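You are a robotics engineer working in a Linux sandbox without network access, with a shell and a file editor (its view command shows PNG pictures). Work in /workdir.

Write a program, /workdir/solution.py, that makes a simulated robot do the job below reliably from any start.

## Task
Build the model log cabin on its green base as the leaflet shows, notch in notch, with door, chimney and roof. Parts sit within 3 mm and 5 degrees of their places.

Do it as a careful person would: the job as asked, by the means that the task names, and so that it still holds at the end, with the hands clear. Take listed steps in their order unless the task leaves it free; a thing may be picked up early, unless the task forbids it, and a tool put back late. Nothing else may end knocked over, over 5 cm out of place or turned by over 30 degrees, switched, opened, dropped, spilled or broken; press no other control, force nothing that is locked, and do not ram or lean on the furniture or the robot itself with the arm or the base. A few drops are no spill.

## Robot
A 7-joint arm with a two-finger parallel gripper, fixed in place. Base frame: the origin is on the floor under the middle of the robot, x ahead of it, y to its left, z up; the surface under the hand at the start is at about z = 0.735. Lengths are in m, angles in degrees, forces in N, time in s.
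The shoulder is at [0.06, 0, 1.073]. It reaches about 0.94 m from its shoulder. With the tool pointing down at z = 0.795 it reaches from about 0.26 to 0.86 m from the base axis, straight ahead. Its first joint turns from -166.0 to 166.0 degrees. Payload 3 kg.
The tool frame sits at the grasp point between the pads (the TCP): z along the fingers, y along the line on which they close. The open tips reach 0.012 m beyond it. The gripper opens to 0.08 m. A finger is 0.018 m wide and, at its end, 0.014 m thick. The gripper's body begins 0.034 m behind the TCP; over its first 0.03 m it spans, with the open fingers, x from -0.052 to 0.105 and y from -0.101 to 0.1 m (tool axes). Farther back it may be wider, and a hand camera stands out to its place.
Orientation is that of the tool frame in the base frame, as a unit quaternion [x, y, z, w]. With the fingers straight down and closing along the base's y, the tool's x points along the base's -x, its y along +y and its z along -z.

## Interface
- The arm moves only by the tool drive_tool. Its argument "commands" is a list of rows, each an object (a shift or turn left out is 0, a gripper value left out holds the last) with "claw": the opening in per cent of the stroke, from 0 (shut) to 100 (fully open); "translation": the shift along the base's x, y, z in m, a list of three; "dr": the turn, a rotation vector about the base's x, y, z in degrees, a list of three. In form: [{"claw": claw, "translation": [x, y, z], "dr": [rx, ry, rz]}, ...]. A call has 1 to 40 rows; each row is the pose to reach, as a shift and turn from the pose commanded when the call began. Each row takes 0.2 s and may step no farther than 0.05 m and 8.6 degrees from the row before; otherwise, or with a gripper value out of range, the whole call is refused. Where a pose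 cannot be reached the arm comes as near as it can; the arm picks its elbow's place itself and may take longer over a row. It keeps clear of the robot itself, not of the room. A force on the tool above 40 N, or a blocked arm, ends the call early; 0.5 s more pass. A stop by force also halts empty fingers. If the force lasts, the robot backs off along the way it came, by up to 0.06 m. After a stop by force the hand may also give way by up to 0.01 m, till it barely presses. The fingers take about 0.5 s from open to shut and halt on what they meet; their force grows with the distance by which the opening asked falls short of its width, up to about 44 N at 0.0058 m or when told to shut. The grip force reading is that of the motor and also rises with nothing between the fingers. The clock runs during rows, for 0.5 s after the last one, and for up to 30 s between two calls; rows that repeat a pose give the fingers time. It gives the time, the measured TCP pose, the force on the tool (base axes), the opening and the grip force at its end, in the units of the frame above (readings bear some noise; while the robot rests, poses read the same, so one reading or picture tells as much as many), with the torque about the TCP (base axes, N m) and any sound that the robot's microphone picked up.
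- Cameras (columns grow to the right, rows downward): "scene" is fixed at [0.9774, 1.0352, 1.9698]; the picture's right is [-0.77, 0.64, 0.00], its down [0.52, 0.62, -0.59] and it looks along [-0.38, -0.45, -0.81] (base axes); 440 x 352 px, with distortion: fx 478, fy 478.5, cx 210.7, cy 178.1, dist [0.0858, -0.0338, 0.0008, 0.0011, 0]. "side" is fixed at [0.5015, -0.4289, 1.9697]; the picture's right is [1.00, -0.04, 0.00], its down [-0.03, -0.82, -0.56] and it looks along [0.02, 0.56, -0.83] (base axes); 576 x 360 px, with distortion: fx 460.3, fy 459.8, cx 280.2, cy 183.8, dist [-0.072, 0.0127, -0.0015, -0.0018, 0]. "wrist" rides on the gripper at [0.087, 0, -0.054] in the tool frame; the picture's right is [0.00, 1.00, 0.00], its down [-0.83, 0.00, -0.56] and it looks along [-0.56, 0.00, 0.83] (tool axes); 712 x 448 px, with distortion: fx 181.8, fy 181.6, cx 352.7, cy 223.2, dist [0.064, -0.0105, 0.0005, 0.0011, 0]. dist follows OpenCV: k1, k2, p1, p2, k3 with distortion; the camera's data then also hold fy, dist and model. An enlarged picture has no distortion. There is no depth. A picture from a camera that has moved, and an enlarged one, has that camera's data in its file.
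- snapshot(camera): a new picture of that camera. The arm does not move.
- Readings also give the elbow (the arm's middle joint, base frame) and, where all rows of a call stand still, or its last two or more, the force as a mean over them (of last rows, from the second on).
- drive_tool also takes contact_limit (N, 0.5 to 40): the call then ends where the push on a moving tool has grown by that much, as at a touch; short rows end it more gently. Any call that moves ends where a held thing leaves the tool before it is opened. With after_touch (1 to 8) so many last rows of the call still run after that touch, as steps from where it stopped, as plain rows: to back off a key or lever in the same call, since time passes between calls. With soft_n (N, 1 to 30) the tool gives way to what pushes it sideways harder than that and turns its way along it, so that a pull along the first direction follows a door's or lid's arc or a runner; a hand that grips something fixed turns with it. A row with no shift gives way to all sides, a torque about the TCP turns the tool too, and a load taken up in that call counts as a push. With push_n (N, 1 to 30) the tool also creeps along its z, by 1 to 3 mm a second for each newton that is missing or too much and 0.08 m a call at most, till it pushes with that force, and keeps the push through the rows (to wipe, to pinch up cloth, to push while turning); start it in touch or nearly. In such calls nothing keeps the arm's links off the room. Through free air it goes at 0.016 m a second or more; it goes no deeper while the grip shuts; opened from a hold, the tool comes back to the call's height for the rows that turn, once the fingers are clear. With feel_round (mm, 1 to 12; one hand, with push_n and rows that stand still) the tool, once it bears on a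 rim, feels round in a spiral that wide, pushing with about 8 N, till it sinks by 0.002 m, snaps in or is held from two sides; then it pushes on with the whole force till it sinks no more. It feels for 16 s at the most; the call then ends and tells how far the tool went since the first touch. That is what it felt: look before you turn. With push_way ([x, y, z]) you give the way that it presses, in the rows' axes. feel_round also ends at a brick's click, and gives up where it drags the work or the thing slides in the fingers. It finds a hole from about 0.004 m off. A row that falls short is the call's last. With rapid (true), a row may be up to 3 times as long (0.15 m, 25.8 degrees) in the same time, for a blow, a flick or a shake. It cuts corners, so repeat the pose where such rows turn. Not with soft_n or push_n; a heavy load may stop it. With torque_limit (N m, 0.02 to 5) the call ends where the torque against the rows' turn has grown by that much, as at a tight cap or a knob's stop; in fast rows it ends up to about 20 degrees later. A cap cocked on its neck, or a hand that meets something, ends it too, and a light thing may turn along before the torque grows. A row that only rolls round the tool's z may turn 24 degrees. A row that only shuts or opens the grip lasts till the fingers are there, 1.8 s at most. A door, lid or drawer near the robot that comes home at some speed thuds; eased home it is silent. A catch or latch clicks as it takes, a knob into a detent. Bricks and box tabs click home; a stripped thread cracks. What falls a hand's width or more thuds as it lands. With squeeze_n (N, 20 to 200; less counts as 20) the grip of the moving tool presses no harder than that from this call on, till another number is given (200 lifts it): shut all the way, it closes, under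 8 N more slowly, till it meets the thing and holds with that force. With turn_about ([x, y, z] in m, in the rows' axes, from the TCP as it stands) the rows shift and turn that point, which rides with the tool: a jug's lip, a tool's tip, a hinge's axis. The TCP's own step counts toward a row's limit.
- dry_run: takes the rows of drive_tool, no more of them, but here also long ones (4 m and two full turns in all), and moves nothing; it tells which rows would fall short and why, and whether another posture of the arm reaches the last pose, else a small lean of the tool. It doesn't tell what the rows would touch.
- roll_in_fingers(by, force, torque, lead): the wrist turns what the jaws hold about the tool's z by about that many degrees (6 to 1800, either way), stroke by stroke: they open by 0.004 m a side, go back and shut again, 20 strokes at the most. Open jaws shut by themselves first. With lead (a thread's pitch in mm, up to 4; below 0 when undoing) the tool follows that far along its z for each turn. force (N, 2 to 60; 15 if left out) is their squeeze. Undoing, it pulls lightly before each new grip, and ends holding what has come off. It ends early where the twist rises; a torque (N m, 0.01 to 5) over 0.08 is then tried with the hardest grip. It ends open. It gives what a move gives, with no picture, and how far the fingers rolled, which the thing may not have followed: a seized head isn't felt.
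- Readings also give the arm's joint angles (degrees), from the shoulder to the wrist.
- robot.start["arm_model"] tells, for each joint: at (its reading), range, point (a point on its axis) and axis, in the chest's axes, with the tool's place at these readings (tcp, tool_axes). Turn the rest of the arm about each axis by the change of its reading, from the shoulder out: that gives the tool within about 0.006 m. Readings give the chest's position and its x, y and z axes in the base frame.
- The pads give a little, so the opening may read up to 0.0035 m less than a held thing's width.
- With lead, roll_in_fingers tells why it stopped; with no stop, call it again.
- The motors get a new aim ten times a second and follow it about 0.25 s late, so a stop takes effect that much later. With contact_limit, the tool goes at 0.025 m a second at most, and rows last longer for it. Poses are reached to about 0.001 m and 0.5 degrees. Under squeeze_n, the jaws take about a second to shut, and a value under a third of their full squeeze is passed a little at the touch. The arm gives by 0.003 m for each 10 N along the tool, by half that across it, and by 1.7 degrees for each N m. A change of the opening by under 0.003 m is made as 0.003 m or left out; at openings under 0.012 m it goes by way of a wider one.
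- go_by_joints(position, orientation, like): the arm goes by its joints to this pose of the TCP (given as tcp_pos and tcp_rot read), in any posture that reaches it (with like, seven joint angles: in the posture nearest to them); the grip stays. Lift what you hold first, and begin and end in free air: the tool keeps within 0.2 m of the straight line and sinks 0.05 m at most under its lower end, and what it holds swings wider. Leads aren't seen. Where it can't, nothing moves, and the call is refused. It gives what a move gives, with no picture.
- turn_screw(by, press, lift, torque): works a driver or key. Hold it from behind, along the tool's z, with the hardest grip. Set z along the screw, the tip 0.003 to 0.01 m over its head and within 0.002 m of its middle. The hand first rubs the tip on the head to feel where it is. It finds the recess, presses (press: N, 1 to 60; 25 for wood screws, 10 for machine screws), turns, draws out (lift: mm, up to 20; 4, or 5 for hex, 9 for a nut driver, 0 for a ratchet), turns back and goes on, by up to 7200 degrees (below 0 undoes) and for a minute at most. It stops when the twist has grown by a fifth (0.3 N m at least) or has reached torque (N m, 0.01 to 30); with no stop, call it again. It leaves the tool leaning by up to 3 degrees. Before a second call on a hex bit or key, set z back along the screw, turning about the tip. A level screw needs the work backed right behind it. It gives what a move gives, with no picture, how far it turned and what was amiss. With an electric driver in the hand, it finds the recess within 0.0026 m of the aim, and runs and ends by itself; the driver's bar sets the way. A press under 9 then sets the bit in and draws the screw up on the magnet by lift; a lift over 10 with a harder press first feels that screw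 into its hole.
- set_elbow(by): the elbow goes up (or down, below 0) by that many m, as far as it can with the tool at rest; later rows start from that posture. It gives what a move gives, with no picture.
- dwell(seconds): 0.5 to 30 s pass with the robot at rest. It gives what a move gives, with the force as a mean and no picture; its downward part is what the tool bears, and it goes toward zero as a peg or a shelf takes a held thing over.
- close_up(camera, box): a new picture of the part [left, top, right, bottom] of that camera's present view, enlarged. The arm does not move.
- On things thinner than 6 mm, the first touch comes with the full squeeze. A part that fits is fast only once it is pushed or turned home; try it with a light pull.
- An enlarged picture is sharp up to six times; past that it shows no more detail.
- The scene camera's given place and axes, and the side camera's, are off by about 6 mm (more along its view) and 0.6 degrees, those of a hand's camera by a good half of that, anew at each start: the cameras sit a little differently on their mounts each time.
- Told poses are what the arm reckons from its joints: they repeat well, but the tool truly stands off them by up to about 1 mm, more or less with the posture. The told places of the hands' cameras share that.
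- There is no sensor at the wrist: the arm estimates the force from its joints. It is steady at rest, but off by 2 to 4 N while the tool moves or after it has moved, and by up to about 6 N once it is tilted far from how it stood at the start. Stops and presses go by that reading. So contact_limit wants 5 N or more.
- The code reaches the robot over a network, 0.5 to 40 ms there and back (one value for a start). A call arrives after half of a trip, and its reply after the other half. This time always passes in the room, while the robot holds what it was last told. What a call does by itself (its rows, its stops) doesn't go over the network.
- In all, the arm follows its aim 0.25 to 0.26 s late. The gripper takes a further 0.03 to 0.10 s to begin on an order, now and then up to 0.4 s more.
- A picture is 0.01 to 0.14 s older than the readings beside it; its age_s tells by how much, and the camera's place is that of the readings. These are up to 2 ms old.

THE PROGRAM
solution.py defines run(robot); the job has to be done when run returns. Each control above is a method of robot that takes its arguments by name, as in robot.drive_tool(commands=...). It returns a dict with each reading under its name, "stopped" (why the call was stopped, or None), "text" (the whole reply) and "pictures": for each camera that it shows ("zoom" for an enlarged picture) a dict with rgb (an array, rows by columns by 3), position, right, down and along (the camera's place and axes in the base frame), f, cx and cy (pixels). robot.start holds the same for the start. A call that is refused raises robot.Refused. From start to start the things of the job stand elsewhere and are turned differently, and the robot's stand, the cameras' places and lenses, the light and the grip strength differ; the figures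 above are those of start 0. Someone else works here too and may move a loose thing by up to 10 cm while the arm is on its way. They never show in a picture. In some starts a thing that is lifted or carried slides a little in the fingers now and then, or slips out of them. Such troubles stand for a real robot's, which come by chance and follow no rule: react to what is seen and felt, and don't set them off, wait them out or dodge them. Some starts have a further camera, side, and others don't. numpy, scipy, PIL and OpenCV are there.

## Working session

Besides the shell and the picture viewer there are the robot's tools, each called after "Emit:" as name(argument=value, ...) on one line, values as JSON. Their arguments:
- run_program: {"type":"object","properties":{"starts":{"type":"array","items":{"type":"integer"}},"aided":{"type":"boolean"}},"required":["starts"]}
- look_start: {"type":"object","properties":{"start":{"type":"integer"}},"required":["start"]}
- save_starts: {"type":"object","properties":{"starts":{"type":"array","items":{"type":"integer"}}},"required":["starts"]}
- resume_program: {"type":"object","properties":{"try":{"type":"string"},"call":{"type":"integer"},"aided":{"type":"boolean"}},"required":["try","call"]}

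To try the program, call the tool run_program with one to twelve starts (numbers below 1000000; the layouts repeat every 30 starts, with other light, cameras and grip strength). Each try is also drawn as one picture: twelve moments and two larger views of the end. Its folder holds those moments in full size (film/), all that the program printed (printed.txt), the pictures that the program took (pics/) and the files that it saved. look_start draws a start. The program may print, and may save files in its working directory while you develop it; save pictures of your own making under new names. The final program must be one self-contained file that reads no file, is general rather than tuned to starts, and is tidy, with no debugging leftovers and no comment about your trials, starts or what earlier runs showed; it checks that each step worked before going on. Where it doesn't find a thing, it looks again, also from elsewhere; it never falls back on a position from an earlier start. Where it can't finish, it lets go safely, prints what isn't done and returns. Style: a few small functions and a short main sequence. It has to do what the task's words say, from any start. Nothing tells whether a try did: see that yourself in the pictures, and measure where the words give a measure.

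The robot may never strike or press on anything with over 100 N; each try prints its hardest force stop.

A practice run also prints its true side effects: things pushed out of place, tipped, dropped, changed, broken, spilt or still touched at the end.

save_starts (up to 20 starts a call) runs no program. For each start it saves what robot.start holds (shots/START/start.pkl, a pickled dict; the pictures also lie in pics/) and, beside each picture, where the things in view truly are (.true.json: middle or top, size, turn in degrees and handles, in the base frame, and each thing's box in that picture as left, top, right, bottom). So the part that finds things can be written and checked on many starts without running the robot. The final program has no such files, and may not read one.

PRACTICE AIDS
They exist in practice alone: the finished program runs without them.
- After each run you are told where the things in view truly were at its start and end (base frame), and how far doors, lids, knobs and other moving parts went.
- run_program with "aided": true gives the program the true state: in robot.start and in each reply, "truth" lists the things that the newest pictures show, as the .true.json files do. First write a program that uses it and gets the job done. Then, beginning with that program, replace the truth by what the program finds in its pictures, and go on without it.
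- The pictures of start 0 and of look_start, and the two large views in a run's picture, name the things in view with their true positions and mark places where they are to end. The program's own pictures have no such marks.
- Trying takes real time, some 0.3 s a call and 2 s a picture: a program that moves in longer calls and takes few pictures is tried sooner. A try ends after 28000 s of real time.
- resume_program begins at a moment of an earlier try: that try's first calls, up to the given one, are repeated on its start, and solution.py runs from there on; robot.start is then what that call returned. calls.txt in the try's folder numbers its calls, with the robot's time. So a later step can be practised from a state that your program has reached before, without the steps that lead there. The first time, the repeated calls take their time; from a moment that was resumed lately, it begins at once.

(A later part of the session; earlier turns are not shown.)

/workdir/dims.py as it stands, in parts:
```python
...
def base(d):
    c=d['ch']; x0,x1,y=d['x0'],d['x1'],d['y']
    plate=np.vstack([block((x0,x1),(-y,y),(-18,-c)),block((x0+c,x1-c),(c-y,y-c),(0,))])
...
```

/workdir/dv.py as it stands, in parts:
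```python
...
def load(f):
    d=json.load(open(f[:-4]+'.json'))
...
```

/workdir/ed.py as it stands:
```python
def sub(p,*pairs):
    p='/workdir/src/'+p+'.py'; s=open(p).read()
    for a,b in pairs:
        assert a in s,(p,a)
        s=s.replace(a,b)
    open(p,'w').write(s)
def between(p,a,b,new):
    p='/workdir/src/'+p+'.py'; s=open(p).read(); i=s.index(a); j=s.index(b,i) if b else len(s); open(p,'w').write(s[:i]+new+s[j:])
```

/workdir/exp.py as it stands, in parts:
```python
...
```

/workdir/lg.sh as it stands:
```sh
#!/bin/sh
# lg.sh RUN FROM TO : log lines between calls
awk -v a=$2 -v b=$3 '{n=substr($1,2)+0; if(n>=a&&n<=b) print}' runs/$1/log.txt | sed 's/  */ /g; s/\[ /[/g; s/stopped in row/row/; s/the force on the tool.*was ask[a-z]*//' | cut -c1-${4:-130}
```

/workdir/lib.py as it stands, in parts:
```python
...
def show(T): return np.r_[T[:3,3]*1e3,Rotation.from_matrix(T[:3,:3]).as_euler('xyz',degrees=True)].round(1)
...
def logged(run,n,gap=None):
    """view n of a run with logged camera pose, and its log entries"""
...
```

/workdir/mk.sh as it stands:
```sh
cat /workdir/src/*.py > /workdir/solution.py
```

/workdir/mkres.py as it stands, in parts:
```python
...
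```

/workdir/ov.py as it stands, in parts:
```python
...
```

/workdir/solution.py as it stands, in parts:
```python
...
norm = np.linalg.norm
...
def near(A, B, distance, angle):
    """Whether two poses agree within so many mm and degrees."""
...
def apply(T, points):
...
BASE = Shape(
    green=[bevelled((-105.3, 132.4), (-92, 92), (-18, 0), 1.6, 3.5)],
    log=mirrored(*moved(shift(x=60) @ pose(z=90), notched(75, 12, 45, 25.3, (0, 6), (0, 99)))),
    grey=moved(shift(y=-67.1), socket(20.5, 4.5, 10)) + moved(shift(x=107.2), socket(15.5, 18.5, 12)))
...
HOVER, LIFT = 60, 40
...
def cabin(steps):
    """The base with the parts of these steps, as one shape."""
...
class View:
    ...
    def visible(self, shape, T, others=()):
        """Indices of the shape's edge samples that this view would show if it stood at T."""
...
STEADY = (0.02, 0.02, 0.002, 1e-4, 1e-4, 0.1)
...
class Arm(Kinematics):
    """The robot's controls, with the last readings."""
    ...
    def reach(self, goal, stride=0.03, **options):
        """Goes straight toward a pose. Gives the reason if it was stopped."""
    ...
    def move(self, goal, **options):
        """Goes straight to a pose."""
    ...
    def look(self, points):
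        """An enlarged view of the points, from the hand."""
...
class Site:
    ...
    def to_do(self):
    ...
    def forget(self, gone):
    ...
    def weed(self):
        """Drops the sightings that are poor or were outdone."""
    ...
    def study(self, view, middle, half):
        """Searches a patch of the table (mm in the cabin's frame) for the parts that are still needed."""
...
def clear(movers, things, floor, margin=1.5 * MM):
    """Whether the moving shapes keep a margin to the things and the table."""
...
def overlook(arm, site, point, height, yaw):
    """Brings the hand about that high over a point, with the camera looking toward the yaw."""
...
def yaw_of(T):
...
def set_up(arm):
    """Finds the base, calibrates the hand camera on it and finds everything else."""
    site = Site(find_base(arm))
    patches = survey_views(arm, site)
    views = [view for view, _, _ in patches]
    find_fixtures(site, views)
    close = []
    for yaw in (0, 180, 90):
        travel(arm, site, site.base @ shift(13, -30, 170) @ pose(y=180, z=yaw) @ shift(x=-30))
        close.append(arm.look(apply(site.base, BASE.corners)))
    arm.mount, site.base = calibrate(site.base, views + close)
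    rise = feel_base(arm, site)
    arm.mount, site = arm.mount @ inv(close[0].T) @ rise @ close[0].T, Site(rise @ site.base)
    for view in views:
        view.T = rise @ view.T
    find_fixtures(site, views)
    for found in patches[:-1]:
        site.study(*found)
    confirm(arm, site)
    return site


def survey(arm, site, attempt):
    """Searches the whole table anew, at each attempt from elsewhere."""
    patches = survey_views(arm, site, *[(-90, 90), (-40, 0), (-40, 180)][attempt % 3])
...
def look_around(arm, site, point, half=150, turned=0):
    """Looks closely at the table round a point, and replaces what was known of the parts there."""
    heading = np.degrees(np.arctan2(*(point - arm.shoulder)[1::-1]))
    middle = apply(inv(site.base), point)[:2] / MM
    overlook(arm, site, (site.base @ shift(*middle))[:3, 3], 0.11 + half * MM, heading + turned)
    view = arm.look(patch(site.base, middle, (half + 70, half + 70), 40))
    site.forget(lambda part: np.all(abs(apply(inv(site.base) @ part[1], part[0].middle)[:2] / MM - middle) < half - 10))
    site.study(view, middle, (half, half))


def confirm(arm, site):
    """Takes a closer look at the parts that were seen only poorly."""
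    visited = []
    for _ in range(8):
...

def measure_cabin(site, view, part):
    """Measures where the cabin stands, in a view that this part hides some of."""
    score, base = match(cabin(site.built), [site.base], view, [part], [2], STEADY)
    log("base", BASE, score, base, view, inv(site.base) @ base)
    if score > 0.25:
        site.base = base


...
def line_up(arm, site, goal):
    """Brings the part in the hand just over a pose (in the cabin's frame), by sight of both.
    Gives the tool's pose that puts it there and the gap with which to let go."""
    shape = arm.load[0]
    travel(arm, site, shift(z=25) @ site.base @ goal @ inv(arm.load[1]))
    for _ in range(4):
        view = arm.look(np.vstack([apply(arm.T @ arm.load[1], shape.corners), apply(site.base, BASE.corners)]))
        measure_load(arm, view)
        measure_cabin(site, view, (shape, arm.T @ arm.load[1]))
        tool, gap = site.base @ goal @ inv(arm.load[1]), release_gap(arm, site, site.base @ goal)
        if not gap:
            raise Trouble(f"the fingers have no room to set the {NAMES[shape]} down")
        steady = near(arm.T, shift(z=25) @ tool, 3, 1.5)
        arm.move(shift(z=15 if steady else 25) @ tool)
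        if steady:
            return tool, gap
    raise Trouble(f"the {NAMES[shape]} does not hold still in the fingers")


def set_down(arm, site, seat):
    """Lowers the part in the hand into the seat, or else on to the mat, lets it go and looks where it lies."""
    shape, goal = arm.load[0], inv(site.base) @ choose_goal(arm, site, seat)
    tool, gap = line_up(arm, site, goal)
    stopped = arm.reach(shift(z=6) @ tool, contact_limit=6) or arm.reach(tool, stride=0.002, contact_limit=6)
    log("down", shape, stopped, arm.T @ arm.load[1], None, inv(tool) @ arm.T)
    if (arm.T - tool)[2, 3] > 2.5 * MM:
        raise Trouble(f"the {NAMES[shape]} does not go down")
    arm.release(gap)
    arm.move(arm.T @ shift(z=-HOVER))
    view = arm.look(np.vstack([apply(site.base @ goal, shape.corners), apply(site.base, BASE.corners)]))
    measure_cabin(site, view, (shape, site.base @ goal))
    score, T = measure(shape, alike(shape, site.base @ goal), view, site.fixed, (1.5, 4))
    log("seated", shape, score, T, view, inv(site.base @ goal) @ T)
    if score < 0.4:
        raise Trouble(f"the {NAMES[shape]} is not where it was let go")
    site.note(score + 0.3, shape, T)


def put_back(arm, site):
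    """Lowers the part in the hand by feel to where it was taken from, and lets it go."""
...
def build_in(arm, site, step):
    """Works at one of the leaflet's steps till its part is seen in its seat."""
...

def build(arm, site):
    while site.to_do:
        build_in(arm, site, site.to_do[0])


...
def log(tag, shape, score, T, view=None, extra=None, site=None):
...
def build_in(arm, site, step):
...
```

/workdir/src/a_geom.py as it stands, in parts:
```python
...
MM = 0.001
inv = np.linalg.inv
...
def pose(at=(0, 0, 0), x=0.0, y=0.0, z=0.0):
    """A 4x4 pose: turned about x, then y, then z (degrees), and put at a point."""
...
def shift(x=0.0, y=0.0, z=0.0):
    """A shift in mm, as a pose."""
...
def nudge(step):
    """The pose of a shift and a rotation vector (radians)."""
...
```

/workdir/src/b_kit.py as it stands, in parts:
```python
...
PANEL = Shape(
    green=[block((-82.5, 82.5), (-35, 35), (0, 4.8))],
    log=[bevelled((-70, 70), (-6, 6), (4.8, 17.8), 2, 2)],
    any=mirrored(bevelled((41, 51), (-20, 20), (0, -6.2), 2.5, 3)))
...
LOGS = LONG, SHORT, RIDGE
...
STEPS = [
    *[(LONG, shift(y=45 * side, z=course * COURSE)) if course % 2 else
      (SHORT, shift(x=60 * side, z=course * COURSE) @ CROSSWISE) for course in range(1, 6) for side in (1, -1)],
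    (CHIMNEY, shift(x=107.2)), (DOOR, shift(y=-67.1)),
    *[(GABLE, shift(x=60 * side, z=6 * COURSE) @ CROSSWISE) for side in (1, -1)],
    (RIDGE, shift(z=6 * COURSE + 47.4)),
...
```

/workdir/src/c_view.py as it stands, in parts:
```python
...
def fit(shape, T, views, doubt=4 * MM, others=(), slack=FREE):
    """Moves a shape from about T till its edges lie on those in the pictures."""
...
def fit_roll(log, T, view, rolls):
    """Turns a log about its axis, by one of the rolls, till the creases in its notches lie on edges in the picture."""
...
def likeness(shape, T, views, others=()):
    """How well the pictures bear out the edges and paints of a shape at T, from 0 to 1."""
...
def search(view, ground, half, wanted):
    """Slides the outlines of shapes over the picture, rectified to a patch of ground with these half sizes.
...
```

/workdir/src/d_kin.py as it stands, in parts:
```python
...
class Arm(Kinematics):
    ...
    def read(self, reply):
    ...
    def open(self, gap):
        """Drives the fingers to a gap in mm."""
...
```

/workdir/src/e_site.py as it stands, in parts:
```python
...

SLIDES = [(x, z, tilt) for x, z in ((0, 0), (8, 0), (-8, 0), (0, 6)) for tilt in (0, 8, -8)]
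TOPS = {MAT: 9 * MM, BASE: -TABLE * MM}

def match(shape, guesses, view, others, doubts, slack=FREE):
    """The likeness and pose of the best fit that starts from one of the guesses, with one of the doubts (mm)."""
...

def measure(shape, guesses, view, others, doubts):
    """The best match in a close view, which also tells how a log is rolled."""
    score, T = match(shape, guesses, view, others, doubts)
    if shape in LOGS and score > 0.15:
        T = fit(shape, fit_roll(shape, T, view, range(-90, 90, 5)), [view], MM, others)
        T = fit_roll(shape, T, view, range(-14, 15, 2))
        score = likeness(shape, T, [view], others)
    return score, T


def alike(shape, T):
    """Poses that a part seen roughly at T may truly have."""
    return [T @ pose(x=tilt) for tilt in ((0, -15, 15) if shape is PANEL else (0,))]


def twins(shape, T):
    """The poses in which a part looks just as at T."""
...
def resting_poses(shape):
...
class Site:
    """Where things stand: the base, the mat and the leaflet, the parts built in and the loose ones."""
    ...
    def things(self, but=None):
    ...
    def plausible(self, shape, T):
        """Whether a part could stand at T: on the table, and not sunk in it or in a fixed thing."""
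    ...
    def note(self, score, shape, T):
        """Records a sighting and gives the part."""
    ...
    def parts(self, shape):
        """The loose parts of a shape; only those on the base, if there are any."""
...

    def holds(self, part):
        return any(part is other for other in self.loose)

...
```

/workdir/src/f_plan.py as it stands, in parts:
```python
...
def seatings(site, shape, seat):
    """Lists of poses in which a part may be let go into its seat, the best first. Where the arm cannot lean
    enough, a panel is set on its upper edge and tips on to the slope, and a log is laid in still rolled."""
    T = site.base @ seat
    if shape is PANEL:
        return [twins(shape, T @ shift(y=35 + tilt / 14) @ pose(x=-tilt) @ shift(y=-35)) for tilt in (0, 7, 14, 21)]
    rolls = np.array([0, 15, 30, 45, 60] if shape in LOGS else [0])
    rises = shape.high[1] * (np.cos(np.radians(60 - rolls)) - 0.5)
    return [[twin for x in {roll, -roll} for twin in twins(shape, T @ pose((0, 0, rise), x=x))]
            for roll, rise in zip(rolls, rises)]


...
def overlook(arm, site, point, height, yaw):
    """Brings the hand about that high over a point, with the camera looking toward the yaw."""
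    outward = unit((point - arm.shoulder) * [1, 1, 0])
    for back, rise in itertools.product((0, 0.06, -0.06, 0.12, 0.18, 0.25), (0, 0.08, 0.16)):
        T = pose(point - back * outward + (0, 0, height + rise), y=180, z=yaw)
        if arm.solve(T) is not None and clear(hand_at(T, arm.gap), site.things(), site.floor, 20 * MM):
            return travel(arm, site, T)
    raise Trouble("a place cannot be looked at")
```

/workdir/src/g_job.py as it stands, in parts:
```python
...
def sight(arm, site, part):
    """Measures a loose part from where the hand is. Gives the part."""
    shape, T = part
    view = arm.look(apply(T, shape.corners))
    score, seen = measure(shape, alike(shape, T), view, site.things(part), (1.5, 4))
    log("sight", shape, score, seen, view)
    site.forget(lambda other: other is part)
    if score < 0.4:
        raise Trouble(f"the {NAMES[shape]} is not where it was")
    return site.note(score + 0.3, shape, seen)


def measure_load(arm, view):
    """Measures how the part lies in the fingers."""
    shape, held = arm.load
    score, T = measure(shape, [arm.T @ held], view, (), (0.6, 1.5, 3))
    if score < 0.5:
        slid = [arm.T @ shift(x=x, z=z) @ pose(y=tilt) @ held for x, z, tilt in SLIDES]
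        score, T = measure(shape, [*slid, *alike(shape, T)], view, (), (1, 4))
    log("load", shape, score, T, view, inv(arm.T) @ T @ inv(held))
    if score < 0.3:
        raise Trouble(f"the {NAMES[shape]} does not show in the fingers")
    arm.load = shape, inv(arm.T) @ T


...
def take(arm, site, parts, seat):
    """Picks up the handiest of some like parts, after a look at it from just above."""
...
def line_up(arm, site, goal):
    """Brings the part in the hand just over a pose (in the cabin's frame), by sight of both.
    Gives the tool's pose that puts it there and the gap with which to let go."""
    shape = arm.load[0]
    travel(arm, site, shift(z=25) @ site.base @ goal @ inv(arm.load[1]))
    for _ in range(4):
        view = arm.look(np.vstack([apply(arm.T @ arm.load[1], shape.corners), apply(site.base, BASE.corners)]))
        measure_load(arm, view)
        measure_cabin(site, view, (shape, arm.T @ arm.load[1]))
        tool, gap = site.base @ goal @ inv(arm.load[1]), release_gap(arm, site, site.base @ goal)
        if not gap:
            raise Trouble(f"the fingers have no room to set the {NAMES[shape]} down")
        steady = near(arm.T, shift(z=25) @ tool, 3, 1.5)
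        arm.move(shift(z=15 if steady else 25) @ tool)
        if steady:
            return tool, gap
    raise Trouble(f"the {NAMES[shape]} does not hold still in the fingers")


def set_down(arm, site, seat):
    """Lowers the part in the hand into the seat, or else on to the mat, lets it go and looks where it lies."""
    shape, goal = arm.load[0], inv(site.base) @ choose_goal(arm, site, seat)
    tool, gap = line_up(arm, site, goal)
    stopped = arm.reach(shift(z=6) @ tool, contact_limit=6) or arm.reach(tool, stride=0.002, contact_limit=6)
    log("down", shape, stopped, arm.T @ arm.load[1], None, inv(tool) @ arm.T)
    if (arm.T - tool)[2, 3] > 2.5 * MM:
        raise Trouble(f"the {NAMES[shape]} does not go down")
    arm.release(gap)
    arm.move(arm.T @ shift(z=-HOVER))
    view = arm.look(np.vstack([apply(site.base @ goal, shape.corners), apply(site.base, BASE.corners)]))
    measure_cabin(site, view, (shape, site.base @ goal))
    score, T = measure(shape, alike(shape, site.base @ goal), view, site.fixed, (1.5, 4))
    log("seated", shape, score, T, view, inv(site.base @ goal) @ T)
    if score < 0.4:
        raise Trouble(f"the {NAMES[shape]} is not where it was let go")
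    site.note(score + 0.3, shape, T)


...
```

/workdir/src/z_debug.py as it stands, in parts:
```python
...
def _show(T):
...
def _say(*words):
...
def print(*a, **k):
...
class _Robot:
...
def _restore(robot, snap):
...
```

View /workdir/tmp/ov.png

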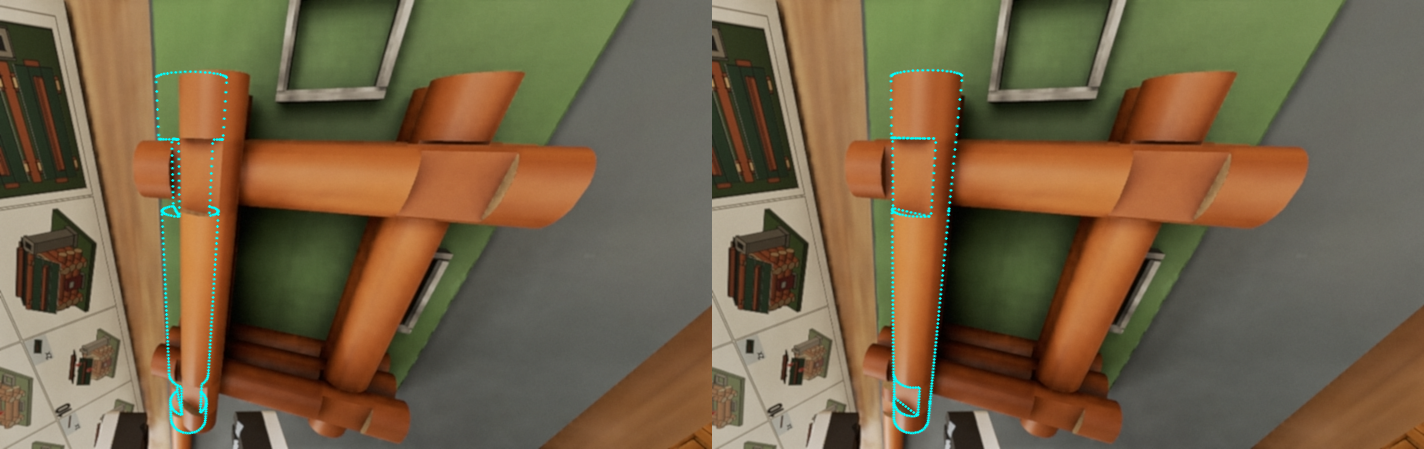

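```bash
cd /workdir && ./lg.sh 026_start0 30 62; echo; grep -B3 -A3 "not where" runs/026_start12/log.txt | sed 's/  */ /g' | cut -c1-130; n=$(grep -m1 "no roof panel can" runs/026_start12/log.txt | cut -d' ' -f1 | tr -d c); ./lg.sh 026_start12 $((n-45)) $((n+45)) | head -48
```

```text
c35 long log 0.62 [-229. -169.7 -5.3 0.1 -0.7 0.1]
c35 roof panel 0.56 [-458.5 -41.4 -15.9 0. 5.5 170.2]
c35 long log 0.6 [-229.1 29.5 -5.5 3.5 -0.7 -0.3]
c35 long log 0.58 [-393.3 135.1 -9.9 -6.9 3.1 144.7]
c35 door 0.73 [-380. 50.4 -17.9 1. -0.2 -178.9]
c35 short log 0.59 [253.1 -169.6 -5.5 0.4 0.4 0. ]
c35 short log 0.57 [253.5 -119.3 -5. 4.2 0.8 0.2]
c35 roof panel 0.64 [405.5 -129.8 -10.5 -3.3 1. 96.4]
c35 gable 0.62 [252.6 80.1 -6.1 0.7 -0.1 -0.1]
c35 chimney 0.64 [409.4 33. -17.9 -0.2 -0.1 113.8]
c35 ridge pole 0.64 [11.8 -159.7 -9.7 -0.2 -0.6 0. ]
c35 long log 0.73 [-227.7 -119.8 -5.8 1.3 -0.2 -0.1]
c35 long log 0.73 [-227.6 -70. -5.7 2.6 -0.4 -0.1]
c35 long log 0.63 [-227.7 -20.2 -5.5 2.8 -0.7 -0.4]
c35 short log 0.74 [251.7 -70.1 -5.7 0.5 -0.1 -0. ]
c35 short log 0.7 [251.7 -20.3 -5.9 2.1 -0. 0. ]
c35 gable 0.67 [251.8 29.8 -6.1 0.4 0.1 0.1]
c35 setup 0 [531. 428. 762.5 0. -0. -45. ] [1.8 -2.2 -0.3 -0.1 0.2 -0.1] 
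c41 sight long log 0.7 [-227.5 -169.9 -5.8 -0.3 -0.4 -0.1] pic13
c41 take long log 0.29 [-227.6 -169.9 -1.8 179.7 -0.4 -0.1] [-0. 0. 4. 180. 0. 0.] 
c45 ! drive_tool row 3: the held thing left the tool; the commanded pose is [0.3, 0.6, -0.8] 0.0 []
c45 Trying again: the long log slipped out of the fingers
c55 sight long log 0.71 [-227.8 29.9 -6.5 1.3 -0. -0.1] pic15
c55 take long log 0.57 [-227.8 29.8 1.5 -178.7 -0. -0.1] [-0. 0. 8. 180. 0. 0.] 
c60 load long log 0.62 [-227.6 29.8 33.8 0.2 -0.1 -0. ] [0.3 -0.1 -1.4 -1.1 0. 0.1] pic16

c155 seated long log 0.69 [ 1.1 -44. 37.5 3.1 -0.4 0. ] [ 1. 0.5 0.6 3.1 -0.4 0.1] pic37
c160 sight short log 0.77 [252.3 -70. -6. 0.7 0.1 -0. ] pic38
c163 sight short log 0.0 [253.4 -76. 0.3 -11.1 -9.9 1.8] pic39
c163 Trying again: the short log is not where it was
c173 sight short log 0.77 [ 222.1 -130. -5.8 -30.4 -0.2 80.5] pic41
c173 take short log 1.03 [ 222. -130. -1.8 -179.6 0.2 -99.5] [ -0. -2. 3.5 150. 0. 180. ] 
c178 load short log 0.7 [ 223. -130.2 33.4 -30.4 0.1 80.6] [ 0.4 -0.4 0.2 0.2 0.1 -0.1] pic42
c332 down gable None [-59.6 0.3 73.9 -0.1 -0.2 -90.2] [-0.4 -0.2 -0.4 -0.1 0.2 0. ] 
c335 base 0.53 [0.1 0.2 0. 0. 0. -0.1] [-0.1 0.3 0.4 0. 0. -0. ] pic73
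c335 seated gable 0.64 [-60. 0.6 73.7 0. 0. -90. ] [-0.3 -0.2 -0.2 0. 0. 0.1] pic73
c339 sight ridge pole 0.73 [23. -235.1 -18.9 -2.3 -0.1 166.2] pic74
c339 take ridge pole 0.59 [22.9 -235.4 -10.9 -177.7 0.1 -13.8] [-0. 0. 8. 180. 0. 180.] 
c344 load ridge pole 0.66 [23.4 -235.1 21.6 -1.4 0.1 166.2] [-0.1 -0.1 -0.5 -1. 0.5 -0.1] pic75
c348 load ridge pole 0.57 [0.8 0.3 145.5 3.8 0.1 179.7] [0.4 -0.7 0.2 -3.7 0.2 0.2] pic76
c348 base 0.6 [0.3 0.4 0. 0. 0. -0.1] [0.1 0.2 0. -0. -0. 0. ] pic76
c350 load ridge pole 0.61 [0.4 0.7 146.4 -1.5 0.1 -179.9] [-0. 0.2 0. 1. -0.2 -0.1] pic77
c350 base 0.61 [0.4 0.1 0.4 0. 0. -0.1] [0.1 -0.2 0.3 -0. -0. -0. ] pic77
c353 down ridge pole None [0.5 -0.3 121.9 0.3 0.2 -179.9] [0.1 0.4 -0.3 -0.3 0.2 -0.2] 
c356 base 0.64 [0.4 0.1 0.6 0. 0. -0. ] [0. 0. 0.2 -0. -0. 0.1] pic78
c356 seated ridge pole 0.69 [0.4 -0.2 122.2 -1. 0.5 -179.9] [-0. 0.3 0.5 -1. 0.5 0.1] pic78
c361 sight roof panel 0.77 [440. -95.3 -16.1 0.6 -5.8 161.9] pic79
c361 take roof panel 0.61 [441.8 -95.7 2.8 179.4 5.8 -18.1] [-0. 0. 19. 180. 0. 180.] 
c366 load roof panel 0.77 [440.3 -95.2 24.2 0.6 -5.7 161.9] [0.2 -0.3 -0.7 0.1 0. 0.1] pic80
c371 load roof panel 0.75 [1.1 47.7 144. 8.1 -0.3 179.9] [-0.1 -0.3 0.4 -0.2 0.1 0. ] pic81
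c371 base 0.64 [0.4 1.2 0.6 0. 0. -0.1] [0. 1. 0. -0. -0. -0.] pic81
c374 down roof panel None [0.1 48.2 118.5 7.9 0.2 179.7] [-0.4 -0.1 0.2 0.1 0.1 0.3] 
c377 base 0.69 [0.3 0.9 0.6 0. 0. -0.1] [-0.1 -0.3 0. 0. -0. 0. ] pic82
c377 seated roof panel 0.69 [0.6 49.4 107.7 22.3 0.5 179.9] [-0.2 -3.1 -10.7 14.3 0.5 -0.1] pic82
c377 Trying again: no roof panel can be gripped
c387 sight roof panel 0.81 [-458.2 -51.1 -16.6 -0. 5.4 162.3] pic84
c387 take roof panel 0.99 [-436.1 -58.2 4.7 -180. -5.4 -17.7] [-25. 0. 19. 180. 0. 180.] 
c392 load roof panel 0.78 [-457.6 -50.6 23.9 -0.2 5.4 162.1] [0.9 -0.3 -0.7 0.2 -0.1 0.1] pic85
c396 load roof panel 0.8 [1.2 48.2 143.4 7.9 0.4 -180. ] [0.1 -0.2 0.1 -0.1 0.3 0.1] pic86
c396 base 0.54 [0.5 1.5 0.7 0. 0. -0.2] [0.1 0.6 0.1 0. -0. -0.1] pic86
c398 ! drive_tool row 2:  [-0.4, 0.0, -1.1] 0.0112 []
c398 down roof panel row 2: the force on the tool [0.5 48.4 131.1 8.1 -0. -179.8] [-0.1 1.5 -12.1 -0.1 0. -0.4] 
c398 Trying again: the roof panel does not go down
c403 ! drive_tool row 5: the held thing left the tool; the commanded pose is [1.6, -2.0, 0.0] 0.0 []
c421 sight roof panel 0.81 [-455. -51.1 -15.8 -0.1 5.4 162.3] pic93
c421 take roof panel 1.32 [-433. -58.1 5.4 -179.9 -5.4 -17.7] [-25. 0. 19. 180. 0. 180.] 
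```

```bash
cd /workdir && grep -h "down roof\|seated roof" runs/026_start0/log.txt runs/01[1-6]*/log.txt runs/017*/log.txt 2>/dev/null | sed 's/  */ /g' | cut -c1-130; python ov.py 026_start12 81 82; python mkres.py 026_start12
```

```text
c451 down roof panel None [ 0.6 47.1 109.1 21.6 -0.1 179.9] [ 0.4 -0.3 -0.4 0.4 -0.1 -0.1] 
c454 seated roof panel 0.67 [ 0.6 45.8 104.3 28.2 -0.2 179.5] [-0.2 -0.7 -4.4 6.2 -0.2 -0.2] pic103
c476 down roof panel None [ 0.1 -43.9 104.8 -29.2 0.3 179.8] [-0.5 -0.3 0.6 0.3 0.3 -0.1] 
c479 seated roof panel 0.8 [ -0. -44.3 104.7 -29.8 0.3 179.5] [ 0.3 -0. -0.3 -0.8 0.4 -0.2] pic108
c398 down roof panel None [ 0.9 45.9 111.3 22. -0. -179.6] [ 0.6 0.1 -0.4 -0.1 0.2 -0.1] 
c401 seated roof panel 0.66 [ 0.6 44.5 104.1 28.4 -0.3 -179.8] [-0.7 -0.3 -2.9 -0.5 0. 0.4] pic91
c425 down roof panel stopped in row 2: the force on the tool [ -0.6 47.8 128.7 14.7 -0.4 -179.7] [ -0.4 2.9 -12.6 0.2 -0.2 -0.4] 
c442 down roof panel stopped in row 2: the force on the tool [ 0.3 48.3 128.4 15. 0.1 179.7] [ 0.4 3. -12.2 -0.1 0.2 -0.1] 
c456 down roof panel stopped in row 2: the force on the tool [ -0.3 47.9 128.3 15. -0. 180. ] [ -0.4 3. -12.4 -0.1 0.1 -0.1] 
[(33, 0), (54, 1), (76, 2), (96, 3), (117, 4), (136, 5), (155, 6), (190, 7), (210, 8), (228, 9), (248, 10), (269, 11), (290, 12), (313, 13), (335, 14), (356, 15)]
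```

View /workdir/tmp/ov.png

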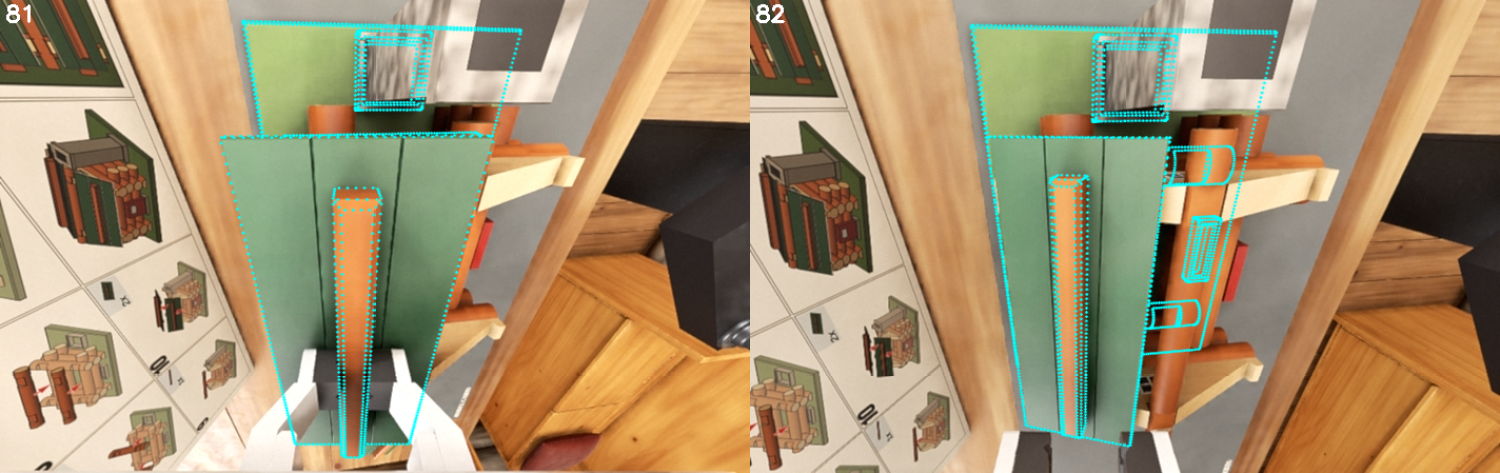

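```bash
cd /workdir && python - <<'E'
from ed import *
between('e_site','def measure(shape','def alike','''def measure(shape, T, view, others):
    """The likeness and pose of a part that a close view should show at T. Where it matches poorly,
    the part is sought round about."""
    def refined(score, found):
        if shape in LOGS and score > 0.15:
            found = fit(shape, fit_roll(shape, found, view, range(-90, 90, 5)), [view], MM, others)
            found = fit_roll(shape, found, view, range(-14, 15, 2))
            score = likeness(shape, found, [view], others)
        return score, found

    best = refined(*match(shape, alike(shape, T), view, others, (0.6, 1.5, 4)))
    if best[0] < 0.55:
        spread = np.r_[[5 * MM] * 3, 0.8 if shape in LOGS else 0.15, 0.08, 0.08]
        guesses = [T @ nudge(step) for step in np.random.default_rng(0).normal(0, spread, (60, 6))]
        best = max(best, refined(*match(shape, guesses, view, others, [3])), key=lambda found: found[0])
    return best


''')
sub('e_site',('SLIDES = [(x, z, tilt) for x, z in ((0, 0), (8, 0), (-8, 0), (0, 6)) for tilt in (0, 8, -8)]\n',''))
sub('g_job',('measure(shape, alike(shape, T), view, site.things(part), (1.5, 4))','measure(shape, T, view, site.things(part))'),
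('''    score, T = measure(shape, [arm.T @ held], view, (), (0.6, 1.5, 3))
    if score < 0.5:
        slid = [arm.T @ shift(x=x, z=z) @ pose(y=tilt) @ held for x, z, tilt in SLIDES]
        score, T = measure(shape, [*slid, *alike(shape, T)], view, (), (1, 4))
''','''    score, T = measure(shape, arm.T @ held, view, ())
'''),('measure(shape, alike(shape, site.base @ goal), view, site.fixed, (1.5, 4))','measure(shape, site.base @ goal, view, site.fixed)'),
('shift(z=25) @ tool, 3, 1.5)','shift(z=25) @ tool, 3, 5 if shape in LOGS else 2)'))
E
cat > exp.py <<'E'
def run(robot):
    global seatings, LEAVING
    arm, site = _restore(_Robot(robot), _SNAP)
    seat = STEPS[16][1]
    for tilt, off, extra in [(21,1.5,10),(21,3,10),(21,4.5,10),(21,1.5,5),(21,3,5),(14,1,10),(14,2.5,10),(14,1,5),(14,2.5,5),(7,.5,10),(7,1.5,10),(28,4,10),(28,4,5)]:
        seatings = lambda site, shape, seat: [twins(shape, site.base @ seat @ shift(y=35 + off) @ pose(x=-tilt) @ shift(y=-35))]
        LEAVING = np.array([extra])
        try:
            take(arm, site, site.parts(PANEL), seat); set_down(arm, site, seat)
        except Trouble as e:
            _say("RES trouble", e); break
        T = site.parts(PANEL)[0][1]
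        _say("RES", tilt, off, extra, _show(min((inv(site.base @ seat) @ t for t in twins(PANEL, T)), key=lambda t: -t[0, 0])))
E
python mkres.py 026_start12 356 exp.py
```

```text
356 15
```

Emit:
resume_program(try="026_start12", call=356, aided=true)

```text
start 12: the program ran to its end; ended at 699 s after 220 calls; force stops 0; side effects: none; picture: runs/027_start12/film.png
truly, at the start (base frame, m): model cabin base middle [0.541, 0.489, 0.759], turned -45.0 degrees; long toy log middle [0.232, 0.489, 0.747], turned -48.0 degrees; long toy log middle [0.285, 0.575, 0.756], turned -45.0 degrees; short toy log middle [0.589, 0.2, 0.756], turned -45.0 degrees; short toy log middle [0.624, 0.235, 0.756], turned -45.0 degrees; long toy log middle [0.32, 0.61, 0.756], turned -45.0 degrees; long toy log middle [0.356, 0.646, 0.756], turned -45.0 degrees; short toy log middle [0.66, 0.271, 0.756], turned -45.0 degrees; short toy log middle [0.671, 0.329, 0.756], turned -45.0 degrees; long toy log middle [0.391, 0.681, 0.756], turned -45.0 degrees; long toy log middle [0.426, 0.716, 0.756], turned -45.0 degrees; toy gable middle [0.73, 0.342, 0.775], turned -45.0 degrees; toy roof panel middle [0.17, 0.786, 0.752], turned -63.0 degrees; toy gable middle [0.766, 0.377, 0.775], turned -45.0 degrees; toy roof panel middle [0.775, 0.12, 0.752], turned 117.0 degrees; toy ridge pole middle [0.381, 0.316, 0.743], turned 121.0 degrees
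truly, at the end (base frame, m): model cabin base middle [0.541, 0.489, 0.759], turned -45.0 degrees; long toy log middle [0.498, 0.467, 0.823], turned -45.0 degrees; long toy log middle [0.5, 0.467, 0.799], turned -45.0 degrees; short toy log middle [0.574, 0.457, 0.786], turned -135.0 degrees; short toy log middle [0.489, 0.542, 0.786], turned -135.0 degrees; long toy log middle [0.563, 0.531, 0.799], turned -45.0 degrees; long toy log middle [0.499, 0.467, 0.774], turned -45.0 degrees; short toy log middle [0.573, 0.456, 0.811], turned 45.0 degrees; short toy log middle [0.488, 0.541, 0.811], turned -135.0 degrees; long toy log middle [0.563, 0.531, 0.774], turned -45.0 degrees; long toy log middle [0.562, 0.53, 0.823], turned -45.0 degrees; toy gable middle [0.487, 0.54, 0.855], turned -135.0 degrees; toy roof panel middle [0.17, 0.786, 0.752], turned -63.0 degrees; toy gable middle [0.572, 0.455, 0.855], turned -135.0 degrees; toy roof panel middle [0.496, 0.464, 0.872], turned 135.0 degrees; toy ridge pole middle [0.529, 0.497, 0.883], turned 135.0 degrees
```

```bash
cd /workdir && grep "RES\|!" runs/027*/log.txt | sed 's/  */ /g' | cut -c1-130
```

```text
c378 RES 21 1.5 10 [-0.4 -1.2 3.6 -5.1 -0.5 0. ]
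c394 RES 21 3 10 [-0.3 -0. 0. 0.2 -0.3 -0. ]
c410 RES 21 4.5 10 [-0. -0. 0.3 0.3 -0.4 -0.1]
c426 RES 21 1.5 5 [ 0.5 -0. 0.7 0.3 -0.3 -0.1]
c442 RES 21 3 5 [ 0.7 -0.4 1.3 0.4 -0.3 -0.2]
c459 RES 14 1 10 [-0.5 -0.3 0.6 0.5 -0.4 -0.2]
c476 RES 14 2.5 10 [ 0.4 -0.2 1. 0.6 -0.6 -0.2]
c493 RES 14 1 5 [-0.3 -0.2 0.5 0.6 -0.4 -0.2]
c510 RES 14 2.5 5 [-0.2 -0.1 1. 0.7 -0.7 -0.2]
c526 RES 7 0.5 10 [ 0.1 -0.4 1.2 0. -0.6 -0.3]
c542 RES 7 1.5 10 [ 0.5 -0.4 1.1 0.1 -0.5 -0.2]
c559 RES 28 4 10 [ 0.5 -1.3 -0.5 -0. 0.4 -0.7]
c576 RES 28 4 5 [-0.8 -1.4 0.1 0.1 0.2 -0.8]
```

```bash
cd /workdir
python - <<'E'
from ed import *
sub('f_plan',('shift(y=35 + tilt / 14) @ pose(x=-tilt) @ shift(y=-35)) for tilt in (0, 7, 14, 21)]','shift(y=36 + tilt / 8) @ pose(x=-tilt) @ shift(y=-35)) for tilt in range(0, 29, 7)]'),
('''    for back, rise in itertools.product((0, 0.06, -0.06, 0.12, 0.18, 0.25), (0, 0.08, 0.16)):
        T = pose(point - back * outward + (0, 0, height + rise), y=180, z=yaw)''',
'''    for aside, back, rise in itertools.product((0, 60, -60), (0, 0.06, -0.06, 0.12, 0.18, 0.25), (0, 0.08, 0.16)):
        T = pose(point - back * outward + (0, 0, height + rise), y=180, z=yaw + aside)'''))
sub('e_site',('''    def holds(self, part):''','''    def missing(self):
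        """The kinds of parts of which too few are known."""
        return set(collections.Counter(STEPS[step][0] for step in self.to_do)
                   - collections.Counter(shape for shape, _ in self.loose))

    def holds(self, part):'''))
open('src/e_site.py','a').write('''
    def study_cabin(self, view):
        """Searches the top of the cabin for the missing parts."""
        top = max([STEPS[step][1][2, 3] for step in self.built], default=0) / MM + 6
        for height in np.arange(top, 0, -30):
            wanted = [(shape, resting_poses(shape), 6) for shape in self.missing()]
            for _, shape, T in search(view, self.base @ shift(z=height), (0.12, 0.1), wanted) if wanted else ():
                score, T = measure(shape, T, view, self.fixed)
                if score > 0.45 and self.plausible(shape, T):
                    self.note(score, shape, T)
''')
E
cat > t33.py <<'E'
exec(open('lib.py').read())
run=sys.argv[1]; n=int(sys.argv[2]); nb=int(sys.argv[3]); v,E,sn=logged(run,n,int(sys.argv[4])); sn=[x for x in pickle.load(open(f'runs/{run}/snaps.pkl','rb')) if x['built']==nb][0]
B=sn['base']; S=Site(B); S.fixtures=[(globals()[k],T) for k,T in sn['fixtures']]; S.built=tuple(range(nb))
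S.missing=lambda:{STEPS[nb][0]}
m=measure
def measure(*a):
    r=m(*a); print(round(r[0],2),show(inv(B)@a[1]),show(inv(B)@r[1]),S.plausible(a[0],r[1])); return r
t=time.time(); S.study_cabin(v); print(time.time()-t,[(round(sc,2),show(inv(B)@p[1])) for sc,p in S.sightings])
E
python t33.py 026_start1 67 8 41; python t33.py 026_start12 83 15 30
```

```text
0.56 [ 0.  37.5 67.2  0.   0.   0. ] [  0.4  37.2  65.7 -38.5   1.    0.3] True
0.37 [-57.5   0.   67.2   0.    0.   92. ] [-58.8  14.   53.7  30.8   1.9  90.7] False
0.27 [-42.5  40.   67.2   0.    0.  176. ] [-43.3  36.9  66.2   9.7  13.5 173.9] True
0.4 [  5.  -47.5  67.2   0.    0.    0. ] [ -1.5 -46.4  54.1   9.8   9.3   1.3] False
0.36 [55.  15.  67.2  0.   0.  88. ] [  62.4   13.9   41.3 -144.8    1.5   89.7] False
0.19 [-62.5  40.   67.2   0.    0.  176. ] [-84.   41.4  65.6  67.7  19.8 167.7] True
0.66 [ -0.  -45.   37.2   0.    0.    0. ] [ -0.5 -45.   36.8  18.7  -1.4   0.5] False
0.42 [-5.  50.  37.2  0.   0.   0. ] [ -3.5  42.5  54.8 -39.4  14.8   7.8] False
0.48 [-60.   15.   37.2   0.    0.   92. ] [-60.   13.7  26.8 -24.6   0.9  91. ] False
0.41 [62.5 15.  37.2  0.   0.  88. ] [ 67.3  13.8  29.1 -10.8   0.8  89.8] False
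0.47 [-22.5 -45.   37.2   0.    0.    0. ] [ -2.8 -42.2  20.1 -98.   11.1   2.3] False
0.33 [65.  -5.  37.2  0.   0.  88. ] [ 73.5  -2.3  12.2  67.1 -16.   97.2] False
11.835369348526001 [(np.float64(0.56), array([  0.4,  37.2,  65.7, -38.5,   1. ,   0.3]))]
0.31 [ -5.   -2.5 133.4  -0.    0.    0. ] [  3.1   3.1 110.3   3.8   0.3   0.1] False
0.34 [-12.5  40.  133.4  -0.    0.    0. ] [ 3.5 56.6 97.9 -3.2  3.9  1.5] True
0.75 [ 10.   40.  133.4  -0.    0.    0. ] [  0.5  48.4 105.8 -23.4   0.2   0. ] True
0.22 [ 35.   -5.  133.4   0.    0.  176. ] [ 29.    3.1 110.7  -4.    2.1 179.3] False
0.19 [-35.   62.5 133.4   0.    0.    4. ] [-27.   69.1 135.1  30.7  -6.3  -2.3] True
0.75 [ -0.   55.  103.4  -0.    0.    0. ] [  0.6  48.5 105.6 -23.6   0.3   0.1] True
0.3 [ 15.    2.5 103.4  -0.    0.    0. ] [ 13.9   4.6 104.5   8.3  12.2   3.9] False
0.29 [-12.5   2.5 103.4  -0.    0.    0. ] [-13.3   4.8 105.9  24.2 -15.1  -4.6] False
0.29 [  5.  -40.  103.4   0.    0.  176. ] [  10.7  -40.1   82.7   13.2    2.  -179.1] False
0.16 [-55.   77.5 103.4  -0.    0.    0. ] [-51.7  85.7 102.6  29.6  -0.4  -0.1] True
0.21 [-20.  -42.5 103.4   0.    0.  176. ] [ -12.6  -40.5   79.5   12.3    2.  -179.2] False
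0.67 [10.  62.5 73.4  0.   0.   4. ] [  1.6  49.2 104.  -23.1   1.2   0.4] True
0.55 [-10.   60.   73.4  -0.    0.    0. ] [ -3.2  52.1  97.2 -21.9  -0.3  -0.2] True
0.29 [30.   7.5 73.4 -0.   0.   0. ] [12.2  9.2 90.1 11.9  4.2  1.2] False
0.31 [-2.5  7.5 73.4 -0.   0.   0. ] [-0.7  2.9 64.6  7.8 -0.4  0.2] False
0.37 [ 17.5 -40.   73.4  -0.    0.    0. ] [ 18.6 -38.2  60.   -4.8 -18.5   0.1] False
0.31 [-15.  -40.   73.4  -0.    0.    0. ] [ -5.3 -36.2  54.1   1.1  -7.1   0.9] False
0.55 [17.5 70.  43.4 -0.   0.   0. ] [  4.1  52.4  96.4 -22.3   0.7   0.2] True
0.55 [-20.   70.   43.4  -0.    0.    0. ] [ -3.6  52.9  95.5 -22.2   0.3   0.1] True
0.37 [45.  15.  43.4 -0.   0.   0. ] [ 38.9  15.9   4.7 -28.4  -4.2  -0.5] False
0.44 [-12.5  12.5  43.4  -0.    0.    0. ] [-2.7  2.9 57.1  4.4  3.5  0.2] False
0.53 [10.   2.5 43.4  0.   0.   4. ] [ 4.7  2.9 60.7  3.6  9.5  0.6] False
0.42 [-20.  -45.   43.4  -0.    0.    0. ] [ -1.  -46.9  53.7  16.3   5.8  -0.9] False
0.53 [30.  82.5 13.4 -0.   0.   0. ] [  6.8  55.6  89.3 -21.4   1.2   0.4] True
0.55 [-32.5  82.5  13.4  -0.    0.    0. ] [ -3.8  53.1  94.9 -22.    0.1   0.1] True
0.35 [57.5 20.  13.4 -0.   0.   0. ] [54.9 22.9 11.7 11.3 -6.1 -1.2] False
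0.75 [-0.   7.5 13.4  0.   0.  12. ] [ 7.9 17.1  6.9 41.1 -1.8  0.2] False
0.55 [-12.5 -52.5  13.4   0.    0.  176. ] [-17.1 -56.5  -4.6   0.6 -11.  177.9] False
0.29 [-57.5  -5.   13.4   0.    0.   96. ] [-50.5  -4.9  20.3  12.4  -2.1  89.6] False
60.89797377586365 [(np.float64(0.75), array([  0.5,  48.4, 105.8, -23.4,   0.2,   0. ])), (np.float64(0.75), array([  0.6,  48.5, 105.6, -23.6,   0.3,   0.1])), (np.float64(0.67), array([  1.6,  49.2, 104. , -23.1,   1.2,   0.4])), (np.float64(0.55), array([ -3.2,  52.1,  97.2, -21.9,  -0.3,  -0.2])), (np.float64(0.55), array([  4.1,  52.4,  96.4, -22.3,   0.7,   0.2])), (np.float64(0.55), array([ -3.6,  52.9,  95.5, -22.2,   0.3,   0.1])), (np.float64(0.53), array([  6.8,  55.6,  89.3, -21.4,   1.2,   0.4])), (np.float64(0.55), array([ -3.8,  53.1,  94.9, -22. ,   0.1,   0.1]))]
```

```bash
cd /workdir && python - <<'E'
from ed import *
sub('e_site',('for height in np.arange(top, 0, -30):','for height in np.arange(top, 0, -30)[:2]:'),('if score > 0.45 and self.plausible','if score > 0.5 and self.plausible'))
sub('g_job',('''        site.study(*found)
    confirm(arm, site)


def look_around''','''        site.study(*found)
    confirm(arm, site)
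    if site.missing():
        look_around(arm, site, site.base[:3, 3], turned=90 * attempt)


def look_around'''),
('''    site.forget(lambda part: np.all(abs(apply(inv(site.base) @ part[1], part[0].middle)[:2] / MM - middle) < half - 10))
    site.study(view, middle, (half, half))
''','''    site.forget(lambda part: np.all(abs(apply(inv(site.base) @ part[1], part[0].middle)[:2] / MM - middle) < half - 10)
                and likeness(*part, [view], site.fixed) < 0.5)
    site.study(view, middle, (half, half))
    if norm(middle) < half:
        site.weed()
        site.study_cabin(view)
'''),
('''        arm.move(shift(z=15 if steady else 25) @ tool)
''','''        arm.move(shift(z=25) @ tool)
'''),
('''    stopped = arm.reach(shift(z=6) @ tool, contact_limit=6) or''','''    stopped = arm.reach(shift(z=6) @ tool, contact_limit=7) or'''))
between('g_job','def build(arm',None,'''def inspect(arm, site):
    """Looks at the cabin from two sides. Parts that no longer show in their seats count as not built."""
    views = []
    for turned in (50, 130):
        overlook(arm, site, (site.base @ pose(z=turned) @ shift(x=-60))[:3, 3], 0.2, yaw_of(site.base) + turned)
        views.append(arm.look(apply(site.base, cabin(site.built).corners)))
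    measure_cabin(site, views[0], [])
    for step in site.built:
        shape, T = STEPS[step][0], site.base @ STEPS[step][1]
        others = [thing for thing in site.fixed if not (thing[0] is shape and near(thing[1], T, 1, 1))]
        count = sum(len(view.visible(shape, T, others)) for view in views)
        seen = fit(shape, T, views, 1.5 * MM, others)
        log(f"inspect{step} {count} {likeness(shape, T, views, others):.2f}", shape, likeness(shape, seen, views, others), seen, views[step % 2], inv(T) @ seen)


def build(arm, site):
    while site.to_do:
        build_in(arm, site, site.to_do[0])
    inspect(arm, site)


def withdraw(arm, site):
    """Puts back what the hand still holds and lifts the hand clear."""
    with contextlib.suppress(Trouble):
        if arm.load:
            put_back(arm, site)
    with contextlib.suppress(Trouble):
        arm.reach(arm.T @ shift(z=-HOVER))


def run(robot):
    arm, site = Arm(robot), None
    try:
        site = set_up(arm)
        log("setup", BASE, 0, site.base, None, arm.mount, site)
        build(arm, site)
    except Trouble as trouble:
        print(f"Not done: {trouble}")
    withdraw(arm, site)
''')
sub('g_job',('def measure_cabin(site, view, part):\n    """Measures where the cabin stands, in a view that this part hides some of."""','def measure_cabin(site, view, parts):\n    """Measures where the cabin stands, in a view that these parts hide some of."""'),
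('view, [part], [2], STEADY)','view, parts, [2], STEADY)'),('(shape, arm.T @ arm.load[1]))\n        tool','[(shape, arm.T @ arm.load[1])])\n        tool'),('measure_cabin(site, view, (shape, site.base @ goal))','measure_cabin(site, view, [(shape, site.base @ goal)])'))
E
sh mk.sh; python -c "import ast;ast.parse(open('solution.py').read())"; python -m pyflakes solution.py 2>/dev/null | head
```

```text
(no output)
```

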